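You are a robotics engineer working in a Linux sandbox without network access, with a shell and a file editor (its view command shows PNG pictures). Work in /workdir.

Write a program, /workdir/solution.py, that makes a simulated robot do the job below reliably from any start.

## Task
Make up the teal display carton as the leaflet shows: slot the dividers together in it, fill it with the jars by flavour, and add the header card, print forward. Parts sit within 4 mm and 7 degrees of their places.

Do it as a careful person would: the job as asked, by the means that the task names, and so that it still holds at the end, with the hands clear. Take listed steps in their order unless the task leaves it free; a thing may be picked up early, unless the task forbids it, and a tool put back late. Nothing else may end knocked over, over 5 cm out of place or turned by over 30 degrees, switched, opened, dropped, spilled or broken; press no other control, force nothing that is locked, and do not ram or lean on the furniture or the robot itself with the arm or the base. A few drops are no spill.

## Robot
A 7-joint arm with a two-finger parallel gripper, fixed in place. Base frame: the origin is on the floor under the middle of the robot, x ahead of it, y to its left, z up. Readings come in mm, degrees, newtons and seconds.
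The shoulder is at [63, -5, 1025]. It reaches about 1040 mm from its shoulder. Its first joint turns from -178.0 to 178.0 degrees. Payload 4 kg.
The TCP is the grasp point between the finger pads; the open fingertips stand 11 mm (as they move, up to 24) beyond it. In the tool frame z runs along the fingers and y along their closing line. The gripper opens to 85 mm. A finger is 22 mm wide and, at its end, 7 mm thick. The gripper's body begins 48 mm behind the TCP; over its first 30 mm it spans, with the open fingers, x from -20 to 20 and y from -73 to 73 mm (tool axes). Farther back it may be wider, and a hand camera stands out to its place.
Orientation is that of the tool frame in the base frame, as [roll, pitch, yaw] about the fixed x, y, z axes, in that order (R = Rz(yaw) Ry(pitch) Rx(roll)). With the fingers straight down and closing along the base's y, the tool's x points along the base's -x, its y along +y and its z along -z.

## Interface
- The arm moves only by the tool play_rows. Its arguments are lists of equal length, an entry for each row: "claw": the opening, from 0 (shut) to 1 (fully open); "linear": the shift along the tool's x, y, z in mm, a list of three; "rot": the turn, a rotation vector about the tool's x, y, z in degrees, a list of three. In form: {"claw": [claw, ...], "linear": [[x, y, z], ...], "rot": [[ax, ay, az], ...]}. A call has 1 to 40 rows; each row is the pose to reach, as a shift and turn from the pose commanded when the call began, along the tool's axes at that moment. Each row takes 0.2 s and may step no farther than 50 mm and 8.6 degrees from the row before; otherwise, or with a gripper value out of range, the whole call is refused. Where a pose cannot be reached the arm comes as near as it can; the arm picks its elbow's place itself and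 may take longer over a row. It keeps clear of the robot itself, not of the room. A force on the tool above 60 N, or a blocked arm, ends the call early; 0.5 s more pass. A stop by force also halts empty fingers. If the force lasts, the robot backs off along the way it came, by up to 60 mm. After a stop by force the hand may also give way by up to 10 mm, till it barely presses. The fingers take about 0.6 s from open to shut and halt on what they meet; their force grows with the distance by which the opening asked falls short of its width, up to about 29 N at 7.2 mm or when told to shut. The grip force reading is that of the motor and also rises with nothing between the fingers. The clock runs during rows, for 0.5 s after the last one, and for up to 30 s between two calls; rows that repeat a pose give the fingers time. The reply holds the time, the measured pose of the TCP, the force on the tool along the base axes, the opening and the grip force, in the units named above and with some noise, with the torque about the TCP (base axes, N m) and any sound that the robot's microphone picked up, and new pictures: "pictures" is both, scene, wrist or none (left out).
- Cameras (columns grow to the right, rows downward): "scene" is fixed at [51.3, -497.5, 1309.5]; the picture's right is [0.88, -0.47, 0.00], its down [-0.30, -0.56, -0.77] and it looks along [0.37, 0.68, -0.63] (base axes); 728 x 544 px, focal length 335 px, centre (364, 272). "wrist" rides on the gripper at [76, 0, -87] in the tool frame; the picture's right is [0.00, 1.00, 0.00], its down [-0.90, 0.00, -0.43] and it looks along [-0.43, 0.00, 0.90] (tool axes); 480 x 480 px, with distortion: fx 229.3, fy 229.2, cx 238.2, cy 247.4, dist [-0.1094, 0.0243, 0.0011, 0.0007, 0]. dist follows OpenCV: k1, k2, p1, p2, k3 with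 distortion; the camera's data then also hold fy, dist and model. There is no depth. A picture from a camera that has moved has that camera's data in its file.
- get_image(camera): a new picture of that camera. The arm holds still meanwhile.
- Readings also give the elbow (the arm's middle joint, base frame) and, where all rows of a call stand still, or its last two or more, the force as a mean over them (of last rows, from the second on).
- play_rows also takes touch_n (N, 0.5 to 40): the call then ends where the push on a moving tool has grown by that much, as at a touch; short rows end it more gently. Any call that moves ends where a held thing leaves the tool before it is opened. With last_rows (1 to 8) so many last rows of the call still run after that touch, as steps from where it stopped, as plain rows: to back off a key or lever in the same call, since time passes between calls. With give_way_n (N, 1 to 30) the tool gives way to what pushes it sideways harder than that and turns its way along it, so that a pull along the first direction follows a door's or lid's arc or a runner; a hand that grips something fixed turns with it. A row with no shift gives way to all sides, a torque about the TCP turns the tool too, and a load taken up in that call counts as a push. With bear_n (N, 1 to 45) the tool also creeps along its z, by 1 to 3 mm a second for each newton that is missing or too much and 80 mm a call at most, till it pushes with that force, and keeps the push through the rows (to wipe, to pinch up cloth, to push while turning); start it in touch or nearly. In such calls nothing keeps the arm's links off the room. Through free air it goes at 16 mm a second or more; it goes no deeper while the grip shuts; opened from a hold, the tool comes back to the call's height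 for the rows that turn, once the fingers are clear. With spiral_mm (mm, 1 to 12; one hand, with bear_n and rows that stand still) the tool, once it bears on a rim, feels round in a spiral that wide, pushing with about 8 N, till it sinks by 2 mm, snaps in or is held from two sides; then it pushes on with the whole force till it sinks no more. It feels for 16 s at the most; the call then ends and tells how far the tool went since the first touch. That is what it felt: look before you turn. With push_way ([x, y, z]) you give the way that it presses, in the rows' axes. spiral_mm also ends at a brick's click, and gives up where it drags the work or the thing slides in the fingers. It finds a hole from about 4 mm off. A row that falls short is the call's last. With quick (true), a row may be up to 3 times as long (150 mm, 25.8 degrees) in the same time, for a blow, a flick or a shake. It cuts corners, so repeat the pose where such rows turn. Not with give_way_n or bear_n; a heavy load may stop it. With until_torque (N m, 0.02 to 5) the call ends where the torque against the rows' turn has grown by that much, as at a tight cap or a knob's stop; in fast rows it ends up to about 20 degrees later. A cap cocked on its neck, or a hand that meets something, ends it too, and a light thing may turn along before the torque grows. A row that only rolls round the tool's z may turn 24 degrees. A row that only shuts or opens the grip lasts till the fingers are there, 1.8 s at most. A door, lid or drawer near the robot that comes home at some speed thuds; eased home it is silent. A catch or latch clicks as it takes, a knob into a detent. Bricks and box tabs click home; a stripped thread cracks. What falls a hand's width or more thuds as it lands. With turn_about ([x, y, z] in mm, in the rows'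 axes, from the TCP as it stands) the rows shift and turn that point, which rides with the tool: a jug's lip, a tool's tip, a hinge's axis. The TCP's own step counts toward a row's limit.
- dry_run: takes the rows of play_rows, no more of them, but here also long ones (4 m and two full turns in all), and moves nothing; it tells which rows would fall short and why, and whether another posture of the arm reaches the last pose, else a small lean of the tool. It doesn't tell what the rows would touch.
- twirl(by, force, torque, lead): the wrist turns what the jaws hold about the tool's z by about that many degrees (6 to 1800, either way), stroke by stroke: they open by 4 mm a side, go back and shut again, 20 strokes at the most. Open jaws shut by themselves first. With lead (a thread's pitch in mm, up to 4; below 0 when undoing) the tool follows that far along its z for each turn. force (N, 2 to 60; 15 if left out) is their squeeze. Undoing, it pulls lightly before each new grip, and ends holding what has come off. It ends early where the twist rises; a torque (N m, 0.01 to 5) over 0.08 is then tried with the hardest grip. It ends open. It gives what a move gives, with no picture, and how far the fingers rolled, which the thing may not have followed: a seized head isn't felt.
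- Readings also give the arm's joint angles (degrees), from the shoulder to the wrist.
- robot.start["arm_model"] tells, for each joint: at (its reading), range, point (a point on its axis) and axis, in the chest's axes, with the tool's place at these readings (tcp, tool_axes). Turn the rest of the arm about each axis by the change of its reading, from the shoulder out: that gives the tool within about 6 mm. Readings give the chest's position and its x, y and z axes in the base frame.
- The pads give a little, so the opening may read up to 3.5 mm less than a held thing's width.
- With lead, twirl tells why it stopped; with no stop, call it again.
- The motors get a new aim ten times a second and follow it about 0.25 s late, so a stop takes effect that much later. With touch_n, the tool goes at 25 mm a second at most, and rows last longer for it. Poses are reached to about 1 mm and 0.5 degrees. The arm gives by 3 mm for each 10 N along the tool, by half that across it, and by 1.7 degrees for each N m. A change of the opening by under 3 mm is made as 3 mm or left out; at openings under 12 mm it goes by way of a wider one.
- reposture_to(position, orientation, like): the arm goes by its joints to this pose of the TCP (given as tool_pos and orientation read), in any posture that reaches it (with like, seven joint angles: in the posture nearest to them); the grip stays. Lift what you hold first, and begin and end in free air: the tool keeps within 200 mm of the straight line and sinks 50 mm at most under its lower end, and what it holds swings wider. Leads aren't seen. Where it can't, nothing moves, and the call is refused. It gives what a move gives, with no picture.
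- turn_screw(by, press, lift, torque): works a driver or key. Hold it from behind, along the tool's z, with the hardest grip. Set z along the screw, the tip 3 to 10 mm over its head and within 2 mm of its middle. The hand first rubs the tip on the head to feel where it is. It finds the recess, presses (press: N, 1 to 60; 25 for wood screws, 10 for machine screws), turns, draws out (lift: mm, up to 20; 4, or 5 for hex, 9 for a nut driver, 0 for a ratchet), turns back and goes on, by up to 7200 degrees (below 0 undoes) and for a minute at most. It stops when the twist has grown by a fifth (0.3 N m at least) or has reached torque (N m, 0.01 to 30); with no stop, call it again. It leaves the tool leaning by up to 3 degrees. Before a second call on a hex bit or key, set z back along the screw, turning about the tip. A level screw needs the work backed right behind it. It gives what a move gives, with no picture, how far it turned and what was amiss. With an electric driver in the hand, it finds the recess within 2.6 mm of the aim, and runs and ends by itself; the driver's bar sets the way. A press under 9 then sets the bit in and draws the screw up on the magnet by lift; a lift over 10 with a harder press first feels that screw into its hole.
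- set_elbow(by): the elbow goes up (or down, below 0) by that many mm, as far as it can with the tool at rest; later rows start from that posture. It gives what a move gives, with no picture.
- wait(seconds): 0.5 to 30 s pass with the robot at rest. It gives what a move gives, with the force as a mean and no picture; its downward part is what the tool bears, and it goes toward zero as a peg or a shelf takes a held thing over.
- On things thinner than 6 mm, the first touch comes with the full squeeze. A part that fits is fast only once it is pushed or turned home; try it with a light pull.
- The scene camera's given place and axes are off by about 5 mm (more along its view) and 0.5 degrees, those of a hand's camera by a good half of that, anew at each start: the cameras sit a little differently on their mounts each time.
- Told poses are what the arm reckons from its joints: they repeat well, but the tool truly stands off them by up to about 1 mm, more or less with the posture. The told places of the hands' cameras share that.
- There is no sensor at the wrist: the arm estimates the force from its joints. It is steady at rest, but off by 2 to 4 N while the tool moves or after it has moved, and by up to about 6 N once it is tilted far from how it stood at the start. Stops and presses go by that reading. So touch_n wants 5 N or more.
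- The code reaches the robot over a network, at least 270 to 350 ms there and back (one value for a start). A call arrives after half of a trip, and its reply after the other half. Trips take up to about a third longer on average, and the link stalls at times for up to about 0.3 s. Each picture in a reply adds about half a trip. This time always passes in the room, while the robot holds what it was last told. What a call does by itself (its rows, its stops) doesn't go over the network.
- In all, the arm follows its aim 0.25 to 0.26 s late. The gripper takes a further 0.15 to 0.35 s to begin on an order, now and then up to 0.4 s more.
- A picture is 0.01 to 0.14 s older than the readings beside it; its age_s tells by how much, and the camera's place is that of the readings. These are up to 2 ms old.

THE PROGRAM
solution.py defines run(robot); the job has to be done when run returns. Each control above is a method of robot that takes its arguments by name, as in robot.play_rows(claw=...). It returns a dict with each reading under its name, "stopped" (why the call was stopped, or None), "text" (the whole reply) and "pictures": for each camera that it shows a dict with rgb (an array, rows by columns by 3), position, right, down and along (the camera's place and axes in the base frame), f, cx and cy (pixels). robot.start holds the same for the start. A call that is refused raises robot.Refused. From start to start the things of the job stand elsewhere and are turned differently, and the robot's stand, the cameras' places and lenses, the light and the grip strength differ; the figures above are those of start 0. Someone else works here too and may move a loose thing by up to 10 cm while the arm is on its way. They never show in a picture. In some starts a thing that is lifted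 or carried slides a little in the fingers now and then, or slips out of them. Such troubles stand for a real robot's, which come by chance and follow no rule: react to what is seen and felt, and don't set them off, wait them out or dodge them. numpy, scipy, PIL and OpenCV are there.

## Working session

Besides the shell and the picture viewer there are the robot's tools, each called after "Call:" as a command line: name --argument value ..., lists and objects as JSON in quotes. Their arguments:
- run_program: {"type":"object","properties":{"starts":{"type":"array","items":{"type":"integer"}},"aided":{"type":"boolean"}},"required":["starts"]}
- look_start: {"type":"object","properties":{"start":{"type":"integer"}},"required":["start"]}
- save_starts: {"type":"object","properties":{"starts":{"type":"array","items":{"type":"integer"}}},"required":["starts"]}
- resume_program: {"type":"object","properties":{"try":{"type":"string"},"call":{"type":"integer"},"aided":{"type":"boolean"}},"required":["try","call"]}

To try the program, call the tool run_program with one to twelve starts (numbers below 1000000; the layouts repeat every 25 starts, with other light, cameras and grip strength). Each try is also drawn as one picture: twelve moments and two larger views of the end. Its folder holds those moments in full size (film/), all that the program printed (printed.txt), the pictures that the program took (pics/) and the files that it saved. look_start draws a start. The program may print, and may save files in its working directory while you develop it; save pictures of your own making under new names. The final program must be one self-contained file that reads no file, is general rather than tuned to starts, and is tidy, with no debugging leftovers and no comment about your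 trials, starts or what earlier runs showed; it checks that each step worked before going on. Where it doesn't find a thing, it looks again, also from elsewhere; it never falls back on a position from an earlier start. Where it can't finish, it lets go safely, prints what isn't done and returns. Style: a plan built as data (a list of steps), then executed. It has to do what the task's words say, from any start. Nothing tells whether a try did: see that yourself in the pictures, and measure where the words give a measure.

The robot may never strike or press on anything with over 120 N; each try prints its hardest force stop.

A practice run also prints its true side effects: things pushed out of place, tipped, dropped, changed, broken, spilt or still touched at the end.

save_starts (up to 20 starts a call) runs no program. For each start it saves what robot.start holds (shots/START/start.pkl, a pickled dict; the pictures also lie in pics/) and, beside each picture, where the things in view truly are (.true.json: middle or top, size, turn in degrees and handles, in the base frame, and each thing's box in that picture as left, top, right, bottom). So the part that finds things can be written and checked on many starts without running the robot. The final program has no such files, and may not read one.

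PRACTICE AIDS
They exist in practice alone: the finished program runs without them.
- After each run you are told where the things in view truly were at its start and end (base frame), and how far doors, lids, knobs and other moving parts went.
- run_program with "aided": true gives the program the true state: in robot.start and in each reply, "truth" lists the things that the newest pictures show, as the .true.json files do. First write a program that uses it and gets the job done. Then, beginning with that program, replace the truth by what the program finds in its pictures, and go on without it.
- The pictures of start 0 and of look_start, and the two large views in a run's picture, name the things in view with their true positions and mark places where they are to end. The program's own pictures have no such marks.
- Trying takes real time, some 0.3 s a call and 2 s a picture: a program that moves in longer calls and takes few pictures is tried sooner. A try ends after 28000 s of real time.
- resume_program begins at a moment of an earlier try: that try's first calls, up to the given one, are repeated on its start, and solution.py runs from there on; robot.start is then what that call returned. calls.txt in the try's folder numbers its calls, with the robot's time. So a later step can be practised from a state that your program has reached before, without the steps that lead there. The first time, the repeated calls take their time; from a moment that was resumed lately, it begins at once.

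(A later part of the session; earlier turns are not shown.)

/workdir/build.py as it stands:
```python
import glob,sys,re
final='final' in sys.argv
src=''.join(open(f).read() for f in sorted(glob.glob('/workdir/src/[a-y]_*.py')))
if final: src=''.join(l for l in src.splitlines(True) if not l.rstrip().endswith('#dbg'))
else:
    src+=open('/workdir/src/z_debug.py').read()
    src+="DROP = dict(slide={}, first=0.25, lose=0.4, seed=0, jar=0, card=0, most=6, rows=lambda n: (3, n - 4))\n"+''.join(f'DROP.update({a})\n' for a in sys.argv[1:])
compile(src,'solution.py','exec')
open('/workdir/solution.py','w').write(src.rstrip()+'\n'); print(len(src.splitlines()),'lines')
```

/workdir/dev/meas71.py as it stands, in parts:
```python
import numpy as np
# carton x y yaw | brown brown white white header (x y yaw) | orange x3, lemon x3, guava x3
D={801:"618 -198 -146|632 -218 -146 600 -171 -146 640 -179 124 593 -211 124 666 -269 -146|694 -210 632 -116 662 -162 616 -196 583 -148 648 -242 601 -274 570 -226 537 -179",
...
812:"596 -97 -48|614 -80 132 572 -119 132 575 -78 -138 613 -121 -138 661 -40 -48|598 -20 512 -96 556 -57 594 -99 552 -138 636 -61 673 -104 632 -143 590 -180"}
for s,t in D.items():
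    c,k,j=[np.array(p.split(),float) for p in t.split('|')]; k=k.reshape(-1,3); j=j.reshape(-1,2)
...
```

Call:
run_program --starts '[849,828,837,839,805,824]' --aided true

```text
start 849: the program ran to its end; ended at 872 s after 184 calls; force stops 0; side effects: none; picture: runs/076_start849/film.png
truly, at the start (base frame, mm): display carton middle [560.0, -170.0, 767.0], turned -48.0 degrees; brown divider strip middle [711.0, 53.0, 771.0], turned -157.0 degrees; white divider strip middle [743.0, -22.0, 771.0], turned -157.0 degrees; brown divider strip middle [727.0, 15.0, 771.0], turned -157.0 degrees; white divider strip middle [760.0, -60.0, 771.0], turned -157.0 degrees; header card middle [775.0, -96.0, 821.0], turned -157.0 degrees; orange trial jar middle [679.0, 144.0, 782.0], turned -10.0 degrees; orange trial jar middle [442.0, -81.0, 782.0], turned -49.0 degrees; orange trial jar middle [421.0, -352.0, 782.0], turned -17.0 degrees; lemon trial jar middle [489.0, -20.0, 782.0], turned 164.0 degrees; lemon trial jar middle [408.0, -247.0, 782.0], turned 39.0 degrees; lemon trial jar middle [513.0, -418.0, 782.0], turned -54.0 degrees; guava trial jar middle [584.0, 83.0, 782.0], turned -11.0 degrees; guava trial jar middle [382.0, -139.0, 782.0], turned -56.0 degrees; guava trial jar middle [325.0, -207.0, 782.0], turned -24.0 degrees
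truly, at the end (base frame, mm): display carton middle [555.0, -175.0, 767.0], turned -49.0 degrees; brown divider strip middle [573.0, -158.0, 769.0], turned 131.0 degrees; white divider strip middle [534.0, -156.0, 769.0], turned -139.0 degrees; brown divider strip middle [530.0, -196.0, 769.0], turned 131.0 degrees; white divider strip middle [570.0, -198.0, 769.0], turned -139.0 degrees; header card middle [705.0, 51.0, 821.0], turned -156.0 degrees; orange trial jar middle [679.0, 144.0, 782.0], turned -10.0 degrees; orange trial jar middle [442.0, -81.0, 782.0], turned -49.0 degrees; orange trial jar middle [421.0, -352.0, 782.0], turned -17.0 degrees; lemon trial jar middle [489.0, -20.0, 782.0], turned 164.0 degrees; lemon trial jar middle [408.0, -247.0, 782.0], turned 39.0 degrees; lemon trial jar middle [513.0, -418.0, 782.0], turned -54.0 degrees; guava trial jar middle [584.0, 83.0, 782.0], turned -11.0 degrees; guava trial jar middle [382.0, -139.0, 782.0], turned -56.0 degrees; guava trial jar middle [325.0, -207.0, 782.0], turned -24.0 degrees; drink mix display leaflet middle [839.0, -333.0, 873.0], turned -120.0 degrees
front brown divider: the brown card did not go in
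Could not set the header aside to make room for the hand: the header card did not go in
right white divider: the white card has slipped out of the fingers
The display is made up.

start 828: the program ran to its end; ended at 809 s after 157 calls; force stops 0; side effects: none; picture: runs/076_start828/film.png
truly, at the start (base frame, mm): display carton middle [673.0, -199.0, 767.0], turned -93.0 degrees; brown divider strip middle [583.0, 28.0, 771.0], turned -89.0 degrees; white divider strip middle [665.0, 29.0, 771.0], turned -89.0 degrees; brown divider strip middle [624.0, 28.0, 771.0], turned -89.0 degrees; white divider strip middle [706.0, 29.0, 771.0], turned -89.0 degrees; header card middle [745.0, 29.0, 821.0], turned -89.0 degrees; orange trial jar middle [637.0, 195.0, 782.0], turned 75.0 degrees; orange trial jar middle [507.0, -191.0, 782.0], turned -83.0 degrees; orange trial jar middle [670.0, -366.0, 782.0], turned 82.0 degrees; lemon trial jar middle [516.0, -113.0, 782.0], turned 24.0 degrees; lemon trial jar middle [583.0, -348.0, 782.0], turned -112.0 degrees; lemon trial jar middle [812.0, -363.0, 782.0], turned 58.0 degrees; guava trial jar middle [501.0, -12.0, 782.0], turned 5.0 degrees; guava trial jar middle [498.0, -282.0, 782.0], turned 74.0 degrees; guava trial jar middle [506.0, -365.0, 782.0], turned 79.0 degrees; slotted block middle [668.0, 29.0, 751.0], turned -89.0 degrees
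truly, at the end (base frame, mm): display carton middle [671.0, -197.0, 767.0], turned -93.0 degrees; brown divider strip middle [696.0, -199.0, 769.0], turned 87.0 degrees; white divider strip middle [669.0, -169.0, 769.0], turned 177.0 degrees; brown divider strip middle [639.0, -195.0, 769.0], turned 87.0 degrees; white divider strip middle [666.0, -225.0, 769.0], turned 177.0 degrees; header card middle [586.0, 30.0, 821.0], turned -91.0 degrees; orange trial jar middle [637.0, 195.0, 782.0], turned 75.0 degrees; orange trial jar middle [507.0, -191.0, 782.0], turned -83.0 degrees; orange trial jar middle [670.0, -366.0, 782.0], turned 82.0 degrees; lemon trial jar middle [516.0, -113.0, 782.0], turned 24.0 degrees; lemon trial jar middle [583.0, -348.0, 782.0], turned -112.0 degrees; lemon trial jar middle [812.0, -363.0, 782.0], turned 58.0 degrees; guava trial jar middle [501.0, -12.0, 782.0], turned 5.0 degrees; guava trial jar middle [498.0, -282.0, 782.0], turned 74.0 degrees; guava trial jar middle [506.0, -365.0, 782.0], turned 79.0 degrees; drink mix display leaflet middle [906.0, -74.0, 873.0], turned -88.0 degrees
front brown divider: the brown card did not go in
right white divider: the white card has slipped out of the fingers
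The display is made up.

start 837: the program ran to its end; ended at 4375 s after 585 calls; force stops 0; side effects: none; picture: runs/076_start837/film.png
truly, at the start (base frame, mm): display carton middle [607.0, -102.0, 767.0], turned -47.0 degrees; brown divider strip middle [715.0, 89.0, 771.0], turned -109.0 degrees; white divider strip middle [793.0, 63.0, 771.0], turned -109.0 degrees; brown divider strip middle [754.0, 76.0, 771.0], turned -109.0 degrees; white divider strip middle [832.0, 49.0, 771.0], turned -109.0 degrees; header card middle [869.0, 37.0, 821.0], turned -109.0 degrees; orange trial jar middle [695.0, 257.0, 782.0], turned 149.0 degrees; orange trial jar middle [498.0, 6.0, 782.0], turned -50.0 degrees; orange trial jar middle [507.0, -217.0, 782.0], turned 179.0 degrees; lemon trial jar middle [549.0, 65.0, 782.0], turned -52.0 degrees; lemon trial jar middle [416.0, -163.0, 782.0], turned -60.0 degrees; lemon trial jar middle [565.0, -387.0, 782.0], turned 155.0 degrees; guava trial jar middle [592.0, 133.0, 782.0], turned -62.0 degrees; guava trial jar middle [438.0, -58.0, 782.0], turned -83.0 degrees; guava trial jar middle [355.0, -108.0, 782.0], turned 76.0 degrees
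truly, at the end (base frame, mm): display carton middle [609.0, -109.0, 767.0], turned -47.0 degrees; brown divider strip middle [627.0, -92.0, 769.0], turned 133.0 degrees; white divider strip middle [587.0, -90.0, 769.0], turned -137.0 degrees; brown divider strip middle [586.0, -131.0, 769.0], turned 134.0 degrees; white divider strip middle [647.0, -153.0, 793.0], turned 42.0 degrees; header card middle [727.0, 109.0, 821.0], turned -129.0 degrees; orange trial jar middle [695.0, 257.0, 782.0], turned 149.0 degrees; orange trial jar middle [498.0, 6.0, 782.0], turned -50.0 degrees; orange trial jar middle [507.0, -217.0, 782.0], turned 179.0 degrees; lemon trial jar middle [549.0, 65.0, 782.0], turned -52.0 degrees; lemon trial jar middle [416.0, -163.0, 782.0], turned -60.0 degrees; lemon trial jar middle [565.0, -387.0, 782.0], turned 155.0 degrees; guava trial jar middle [658.0, 204.0, 782.0], turned -61.0 degrees; guava trial jar middle [438.0, -58.0, 782.0], turned -83.0 degrees; guava trial jar middle [355.0, -108.0, 782.0], turned 76.0 degrees; drink mix display leaflet middle [849.0, -254.0, 873.0], turned -137.0 degrees
front brown divider: the brown card did not go in
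right white divider: the white card has slipped out of the fingers
right white divider: the fallen white card is not in sight
Not done: slot in the right white divider

start 839: the program ran to its end; ended at 895 s after 180 calls; force stops 0; side effects: none; picture: runs/076_start839/film.png
truly, at the start (base frame, mm): display carton middle [618.0, -184.0, 767.0], turned -47.0 degrees; brown divider strip middle [749.0, 38.0, 771.0], turned -150.0 degrees; white divider strip middle [790.0, -33.0, 771.0], turned -150.0 degrees; brown divider strip middle [769.0, 3.0, 771.0], turned -150.0 degrees; white divider strip middle [811.0, -68.0, 771.0], turned -150.0 degrees; header card middle [830.0, -102.0, 821.0], turned -150.0 degrees; orange trial jar middle [682.0, 114.0, 782.0], turned 126.0 degrees; orange trial jar middle [469.0, -30.0, 782.0], turned -37.0 degrees; orange trial jar middle [520.0, -303.0, 782.0], turned -48.0 degrees; lemon trial jar middle [556.0, 3.0, 782.0], turned -46.0 degrees; lemon trial jar middle [387.0, -223.0, 782.0], turned -10.0 degrees; lemon trial jar middle [471.0, -354.0, 782.0], turned 127.0 degrees; guava trial jar middle [625.0, 44.0, 782.0], turned -56.0 degrees; guava trial jar middle [458.0, -121.0, 782.0], turned -45.0 degrees; guava trial jar middle [371.0, -130.0, 782.0], turned 135.0 degrees; slotted block middle [792.0, -35.0, 751.0], turned -150.0 degrees
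truly, at the end (base frame, mm): display carton middle [620.0, -192.0, 767.0], turned -50.0 degrees; brown divider strip middle [640.0, -176.0, 769.0], turned 130.0 degrees; white divider strip middle [600.0, -172.0, 769.0], turned -140.0 degrees; brown divider strip middle [596.0, -213.0, 769.0], turned 130.0 degrees; white divider strip middle [637.0, -216.0, 769.0], turned -139.0 degrees; header card middle [748.0, 37.0, 821.0], turned -150.0 degrees; orange trial jar middle [682.0, 114.0, 782.0], turned 126.0 degrees; orange trial jar middle [469.0, -30.0, 782.0], turned -37.0 degrees; orange trial jar middle [520.0, -303.0, 782.0], turned -48.0 degrees; lemon trial jar middle [556.0, 3.0, 782.0], turned -46.0 degrees; lemon trial jar middle [387.0, -223.0, 782.0], turned -10.0 degrees; lemon trial jar middle [471.0, -354.0, 782.0], turned 127.0 degrees; guava trial jar middle [625.0, 44.0, 782.0], turned -56.0 degrees; guava trial jar middle [458.0, -121.0, 782.0], turned -45.0 degrees; guava trial jar middle [371.0, -130.0, 782.0], turned 135.0 degrees; drink mix display leaflet middle [796.0, -426.0, 873.0], turned -138.0 degrees
right white divider: the white card has slipped out of the fingers
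right white divider: the fingers did not get under the white card
The display is made up.

start 805: the program ran to its end; ended at 760 s after 155 calls; force stops 0; side effects: none; picture: runs/076_start805/film.png
truly, at the start (base frame, mm): display carton middle [623.0, 327.0, 767.0], turned -44.0 degrees; brown divider strip middle [413.0, 461.0, 771.0], turned -39.0 degrees; white divider strip middle [465.0, 524.0, 771.0], turned -39.0 degrees; brown divider strip middle [439.0, 492.0, 771.0], turned -39.0 degrees; white divider strip middle [491.0, 556.0, 771.0], turned -39.0 degrees; header card middle [516.0, 586.0, 821.0], turned -39.0 degrees; orange trial jar middle [329.0, 604.0, 782.0], turned -29.0 degrees; orange trial jar middle [491.0, 220.0, 782.0], turned 22.0 degrees; orange trial jar middle [774.0, 232.0, 782.0], turned -145.0 degrees; lemon trial jar middle [425.0, 284.0, 782.0], turned 51.0 degrees; lemon trial jar middle [652.0, 159.0, 782.0], turned 45.0 degrees; lemon trial jar middle [840.0, 285.0, 782.0], turned 47.0 degrees; guava trial jar middle [344.0, 338.0, 782.0], turned 149.0 degrees; guava trial jar middle [562.0, 180.0, 782.0], turned 33.0 degrees; guava trial jar middle [626.0, 71.0, 782.0], turned -140.0 degrees
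truly, at the end (base frame, mm): display carton middle [612.0, 318.0, 767.0], turned -44.0 degrees; brown divider strip middle [629.0, 337.0, 769.0], turned 136.0 degrees; white divider strip middle [589.0, 335.0, 769.0], turned -133.0 degrees; brown divider strip middle [590.0, 295.0, 769.0], turned 136.0 degrees; white divider strip middle [630.0, 297.0, 769.0], turned 47.0 degrees; header card middle [399.0, 476.0, 821.0], turned -59.0 degrees; orange trial jar middle [329.0, 604.0, 782.0], turned -29.0 degrees; orange trial jar middle [491.0, 220.0, 782.0], turned 22.0 degrees; orange trial jar middle [774.0, 232.0, 782.0], turned -145.0 degrees; lemon trial jar middle [425.0, 284.0, 782.0], turned 51.0 degrees; lemon trial jar middle [652.0, 159.0, 782.0], turned 45.0 degrees; lemon trial jar middle [840.0, 285.0, 782.0], turned 47.0 degrees; guava trial jar middle [344.0, 338.0, 782.0], turned 149.0 degrees; guava trial jar middle [562.0, 180.0, 782.0], turned 33.0 degrees; guava trial jar middle [626.0, 71.0, 782.0], turned -140.0 degrees; drink mix display leaflet middle [822.0, 539.0, 873.0], turned -45.0 degrees
right white divider: the white card has slipped out of the fingers
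The display is made up.

start 824: the program ran to its end; ended at 1279 s after 256 calls; force stops 0; side effects: none; picture: runs/076_start824/film.png
truly, at the start (base frame, mm): display carton middle [560.0, -170.0, 767.0], turned -48.0 degrees; brown divider strip middle [711.0, 53.0, 771.0], turned -157.0 degrees; white divider strip middle [743.0, -22.0, 771.0], turned -157.0 degrees; brown divider strip middle [727.0, 15.0, 771.0], turned -157.0 degrees; white divider strip middle [760.0, -60.0, 771.0], turned -157.0 degrees; header card middle [775.0, -96.0, 821.0], turned -157.0 degrees; orange trial jar middle [679.0, 144.0, 782.0], turned -10.0 degrees; orange trial jar middle [442.0, -81.0, 782.0], turned -49.0 degrees; orange trial jar middle [421.0, -352.0, 782.0], turned -17.0 degrees; lemon trial jar middle [489.0, -20.0, 782.0], turned 164.0 degrees; lemon trial jar middle [408.0, -247.0, 782.0], turned 39.0 degrees; lemon trial jar middle [513.0, -418.0, 782.0], turned -54.0 degrees; guava trial jar middle [584.0, 83.0, 782.0], turned -11.0 degrees; guava trial jar middle [382.0, -139.0, 782.0], turned -56.0 degrees; guava trial jar middle [325.0, -207.0, 782.0], turned -24.0 degrees
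truly, at the end (base frame, mm): display carton middle [567.0, -180.0, 767.0], turned -48.0 degrees; brown divider strip middle [586.0, -164.0, 769.0], turned 132.0 degrees; white divider strip middle [545.0, -162.0, 769.0], turned -137.0 degrees; brown divider strip middle [543.0, -202.0, 769.0], turned 132.0 degrees; white divider strip middle [564.0, -181.0, 819.0], turned -20.0 degrees; header card middle [710.0, 50.0, 821.0], turned -156.0 degrees; orange trial jar middle [679.0, 144.0, 782.0], turned -10.0 degrees; orange trial jar middle [442.0, -81.0, 782.0], turned -49.0 degrees; orange trial jar middle [421.0, -352.0, 782.0], turned -17.0 degrees; lemon trial jar middle [489.0, -20.0, 782.0], turned 164.0 degrees; lemon trial jar middle [408.0, -247.0, 782.0], turned 39.0 degrees; lemon trial jar middle [513.0, -418.0, 782.0], turned -54.0 degrees; guava trial jar middle [584.0, 83.0, 782.0], turned -11.0 degrees; guava trial jar middle [382.0, -139.0, 782.0], turned -56.0 degrees; guava trial jar middle [325.0, -207.0, 782.0], turned -24.0 degrees; drink mix display leaflet middle [839.0, -333.0, 873.0], turned -120.0 degrees
right white divider: the white card has slipped out of the fingers
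right white divider: the fingers did not get under the white card
right white divider: the hand did not get where it should
Not done: slot in the right white divider
```

```bash
cd /workdir && python3 build.py final; for s in 849 828 839 805 824 837; do echo "== $s"; sed -n '/INJECT/,$p' runs/076_start$s/log.txt | grep -E "^bridge|PRINT" -B1 | grep -v "^--\|miss\|TRUE" | cut -c1-190 | head -9; done
```

```text
2297 lines
== 849
PRINT Could not slot in the right white divider: the white card has slipped out of the fingers
PRINT The display is made up.
== 828
PRINT Could not slot in the right white divider: the white card has slipped out of the fingers
PRINT The display is made up.
== 839
PRINT Could not slot in the right white divider: the white card has slipped out of the fingers
bridge <75.0 57.0 56.0|90.0 -0.0 -90.0>
PRINT Could not slot in the right white divider: the fingers did not get under the white card
bridge <75.0 57.0 56.0|90.0 -0.0 -90.0>
PRINT The display is made up.
== 805
PRINT Could not slot in the right white divider: the white card has slipped out of the fingers
bridge <75.0 -0.0 56.0|90.0 -0.0 -90.0>
PRINT The display is made up.
== 824
PRINT Could not slot in the right white divider: the white card has slipped out of the fingers
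bridge <75.0 57.0 56.0|90.0 -0.0 -90.0>
PRINT Could not slot in the right white divider: the fingers did not get under the white card
bridge <75.0 -57.0 56.0|90.0 -0.0 -90.0>
PRINT Could not slot in the right white divider: the fingers did not get under the white card
bridge <75.0 57.0 56.0|90.0 -0.0 -90.0>
PRINT Could not slot in the right white divider: the fingers did not get under the white card
bridge <75.0 -57.0 56.0|90.0 -0.0 -90.0>
PRINT Could not slot in the right white divider: the hand did not get where it should
== 837
PRINT Could not slot in the right white divider: the white card has slipped out of the fingers
bridge <75.0 -0.0 56.0|90.0 -0.0 -90.0>
PRINT Could not slot in the right white divider: the white card has slipped out of the fingers
sight_fallen 0.45 <761.7 -279.4 853.2|-33.4 48.1 17.7>
PRINT Could not slot in the right white divider: the fallen white card is not in sight
sight_fallen 0.41 <781.6 -287.4 827.9|140.9 155.3 20.4>
PRINT Could not slot in the right white divider: the fallen white card is not in sight
sight_fallen 0.40 <792.7 -254.0 823.2|-130.6 -174.4 37.4>
PRINT Could not slot in the right white divider: the fallen white card is not in sight
```

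```bash
cd /workdir && cp dev/solution_ok5.py solution.py && cmp solution.py runs/073_start849/solution.py && echo identical; grep -c "dbg\|pickle\|Recorder" solution.py; tail -6 solution.py
```

```text
identical
0

def run(robot):
    packer = Packer(robot)
    undone = list(itertools.dropwhile(packer.do, PLAN))
    packer.stand_down()
    print("Not done: " + "; ".join(step.text for step in undone) if undone else "The display is made up.")
```

Call:
run_program --starts '[850,851]'

```text
start 850: the program ran to its end; ended at 1028 s after 238 calls; force stops 0; side effects: none; picture: runs/077_start850/film.png
truly, at the start (base frame, mm): display carton middle [611.0, -192.0, 767.0], turned -135.0 degrees; brown divider strip middle [736.0, -29.0, 771.0], turned -136.0 degrees; white divider strip middle [793.0, -88.0, 771.0], turned -136.0 degrees; brown divider strip middle [765.0, -58.0, 771.0], turned -136.0 degrees; white divider strip middle [821.0, -118.0, 771.0], turned -136.0 degrees; header card middle [848.0, -146.0, 821.0], turned -136.0 degrees; orange trial jar middle [736.0, 63.0, 782.0], turned -147.0 degrees; orange trial jar middle [502.0, -54.0, 782.0], turned -55.0 degrees; orange trial jar middle [488.0, -331.0, 782.0], turned -27.0 degrees; lemon trial jar middle [567.0, -6.0, 782.0], turned -37.0 degrees; lemon trial jar middle [448.0, -249.0, 782.0], turned -74.0 degrees; lemon trial jar middle [577.0, -376.0, 782.0], turned -14.0 degrees; guava trial jar middle [649.0, 27.0, 782.0], turned -29.0 degrees; guava trial jar middle [454.0, -118.0, 782.0], turned 138.0 degrees; guava trial jar middle [331.0, -239.0, 782.0], turned -50.0 degrees; slotted block middle [795.0, -90.0, 751.0], turned -136.0 degrees
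truly, at the end (base frame, mm): display carton middle [602.0, -189.0, 767.0], turned -135.0 degrees; brown divider strip middle [619.0, -207.0, 769.0], turned -135.0 degrees; white divider strip middle [620.0, -166.0, 769.0], turned 135.0 degrees; brown divider strip middle [579.0, -166.0, 769.0], turned -135.0 degrees; white divider strip middle [579.0, -207.0, 769.0], turned 135.0 degrees; header card middle [662.0, -250.0, 819.0], turned -135.0 degrees; orange trial jar middle [639.0, -146.0, 786.0], turned -172.0 degrees; orange trial jar middle [600.0, -106.0, 786.0], turned -2.0 degrees; orange trial jar middle [680.0, -186.0, 786.0], turned 5.0 degrees; lemon trial jar middle [599.0, -187.0, 786.0], turned -8.0 degrees; lemon trial jar middle [560.0, -145.0, 786.0], turned 5.0 degrees; lemon trial jar middle [640.0, -227.0, 786.0], turned 33.0 degrees; guava trial jar middle [600.0, -266.0, 786.0], turned -22.0 degrees; guava trial jar middle [559.0, -227.0, 786.0], turned -138.0 degrees; guava trial jar middle [518.0, -186.0, 786.0], turned 70.0 degrees; drink mix display leaflet middle [823.0, -412.0, 873.0], turned -140.0 degrees
Could not slot in the front brown divider: the brown card did not go in
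Could not set the header aside to make room for the hand: the header card did not go in
The display is made up.

start 851: the program ran to its end; ended at 911 s after 212 calls; force stops 0; side effects: none; picture: runs/077_start851/film.png
truly, at the start (base frame, mm): display carton middle [620.0, -198.0, 767.0], turned -144.0 degrees; brown divider strip middle [749.0, 72.0, 771.0], turned -166.0 degrees; white divider strip middle [768.0, -7.0, 771.0], turned -166.0 degrees; brown divider strip middle [759.0, 33.0, 771.0], turned -166.0 degrees; white divider strip middle [778.0, -47.0, 771.0], turned -166.0 degrees; header card middle [788.0, -85.0, 821.0], turned -166.0 degrees; orange trial jar middle [716.0, 178.0, 782.0], turned -51.0 degrees; orange trial jar middle [476.0, -43.0, 782.0], turned -47.0 degrees; orange trial jar middle [486.0, -304.0, 782.0], turned -25.0 degrees; lemon trial jar middle [520.0, 44.0, 782.0], turned 25.0 degrees; lemon trial jar middle [371.0, -237.0, 782.0], turned -71.0 degrees; lemon trial jar middle [576.0, -389.0, 782.0], turned -28.0 degrees; guava trial jar middle [577.0, 92.0, 782.0], turned -43.0 degrees; guava trial jar middle [397.0, -148.0, 782.0], turned -55.0 degrees; guava trial jar middle [301.0, -180.0, 782.0], turned 164.0 degrees
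truly, at the end (base frame, mm): display carton middle [611.0, -197.0, 767.0], turned -144.0 degrees; brown divider strip middle [625.0, -218.0, 769.0], turned -144.0 degrees; white divider strip middle [631.0, -178.0, 769.0], turned 126.0 degrees; brown divider strip middle [591.0, -172.0, 769.0], turned -144.0 degrees; white divider strip middle [585.0, -211.0, 769.0], turned 127.0 degrees; header card middle [661.0, -267.0, 819.0], turned -144.0 degrees; orange trial jar middle [690.0, -206.0, 786.0], turned -87.0 degrees; orange trial jar middle [620.0, -115.0, 786.0], turned 7.0 degrees; orange trial jar middle [656.0, -160.0, 786.0], turned 24.0 degrees; lemon trial jar middle [608.0, -195.0, 786.0], turned 57.0 degrees; lemon trial jar middle [575.0, -149.0, 786.0], turned -110.0 degrees; lemon trial jar middle [642.0, -242.0, 786.0], turned 11.0 degrees; guava trial jar middle [596.0, -275.0, 786.0], turned -75.0 degrees; guava trial jar middle [563.0, -228.0, 786.0], turned -113.0 degrees; guava trial jar middle [529.0, -183.0, 786.0], turned 105.0 degrees; drink mix display leaflet middle [786.0, -400.0, 873.0], turned -139.0 degrees
Could not slot in the back brown divider: the brown card did not go in
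The display is made up.
```

```bash
cd /workdir && python3 - <<'E'
s=open('dev/meas71.py').read()
D='''D={825:"610 -190 -134|627 -207 -134 587 -167 -134 627 -167 136 587 -207 136 670 -250 -134|647 -146 606 -108 687 -187 607 -188 566 -148 647 -228 608 -268 568 -228 526 -188",
828:"672 -196 -97|697 -198 83 640 -192 83 672 -166 174 665 -224 173 758 -207 -97|676 -139 618 -132 733 -145 671 -196 726 -202 612 -189 606 -245 662 -253 720 -259",
830:"616 324 -45|634 341 135 593 300 135 593 342 -135 633 300 -135 678 384 -45|615 402 575 363 533 320 615 323 654 361 573 280 612 238 654 280 693 321",
832:"712 -69 -180|713 -93 -180 713 -36 -180 741 -65 90 684 -64 90 713 -156 -180|768 -121 770 -8 770 -64 713 -7 713 -123 712 -65 655 -122 656 -9 655 -65",
834:"615 -155 -138|632 -174 -138 593 -132 -138 633 -134 133 592 -172 133 672 -219 -138|693 -157 615 -73 654 -116 612 -154 573 -112 651 -195 608 -234 571 -193 532 -150",
835:"600 -207 142|585 -226 142 620 -182 142 625 -221 -129 580 -186 -129 546 -274 141|646 -239 682 -196 612 -284 603 -204 637 -160 567 -248 522 -212 558 -169 593 -123",
837:"593 -95 -48|611 -78 132 569 -116 132 572 -76 -139 610 -118 -138 658 -39 -49|596 -18 510 -93 553 -55 592 -98 548 -135 634 -60 671 -102 629 -140 586 -178",
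839:"611 -181 -47|629 -164 133 587 -203 133 589 -163 -137 627 -204 -137 674 -123 -48|611 -103 527 -181 569 -142 608 -184 566 -223 650 -146 690 -187 646 -226 605 -266",
842:"589 -17 -123|610 -30 -123 562 0 -123 601 9 147 570 -38 147 661 -65 -123|663 2 617 33 569 65 632 -46 537 16 587 -14 601 -94 553 -62 507 -32",
844:"616 -264 -135|633 -282 -135 593 -242 -135 633 -242 135 593 -282 135 675 -326 -135|654 -222 613 -181 693 -262 613 -262 574 -222 653 -303 613 -342 533 -261 574 -302",
846:"581 -172 -137|598 -190 -137 559 -149 -137 599 -150 133 558 -189 133 639 -236 -137|659 -173 582 -90 619 -131 579 -170 540 -127 617 -211 575 -249 537 -208 496 -168",
850:"602 -189 -135|619 -207 -135 579 -166 -135 620 -166 135 579 -207 135 662 -250 -135|639 -146 600 -106 680 -186 599 -187 560 -145 640 -227 600 -266 559 -227 518 -186",
851:"611 -197 -144|625 -218 -144 591 -172 -144 631 -178 126 585 -211 127 661 -267 -144|690 -206 620 -115 656 -160 608 -195 575 -149 642 -242 596 -275 563 -228 529 -183"}
'''
exec('import numpy as np\n'+D+s[s.index('for s,t in'):])
E
cmp solution.py runs/077_start851/solution.py && echo final-in-place
```

```text
825 cards 1.9 mm 0 deg, jars 1.6 mm
828 cards 1.3 mm 1 deg, jars 3.0 mm
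830 cards 1.4 mm 0 deg, jars 2.8 mm
832 cards 1.4 mm 0 deg, jars 1.4 mm
834 cards 1.2 mm 1 deg, jars 3.0 mm
835 cards 1.3 mm 1 deg, jars 2.0 mm
837 cards 1.9 mm 1 deg, jars 2.0 mm
839 cards 0.8 mm 1 deg, jars 1.7 mm
842 cards 1.2 mm 0 deg, jars 1.7 mm
844 cards 2.2 mm 0 deg, jars 1.6 mm
846 cards 1.3 mm 0 deg, jars 2.4 mm
850 cards 0.8 mm 0 deg, jars 1.4 mm
851 cards 1.6 mm 1 deg, jars 2.1 mm
final-in-place
```

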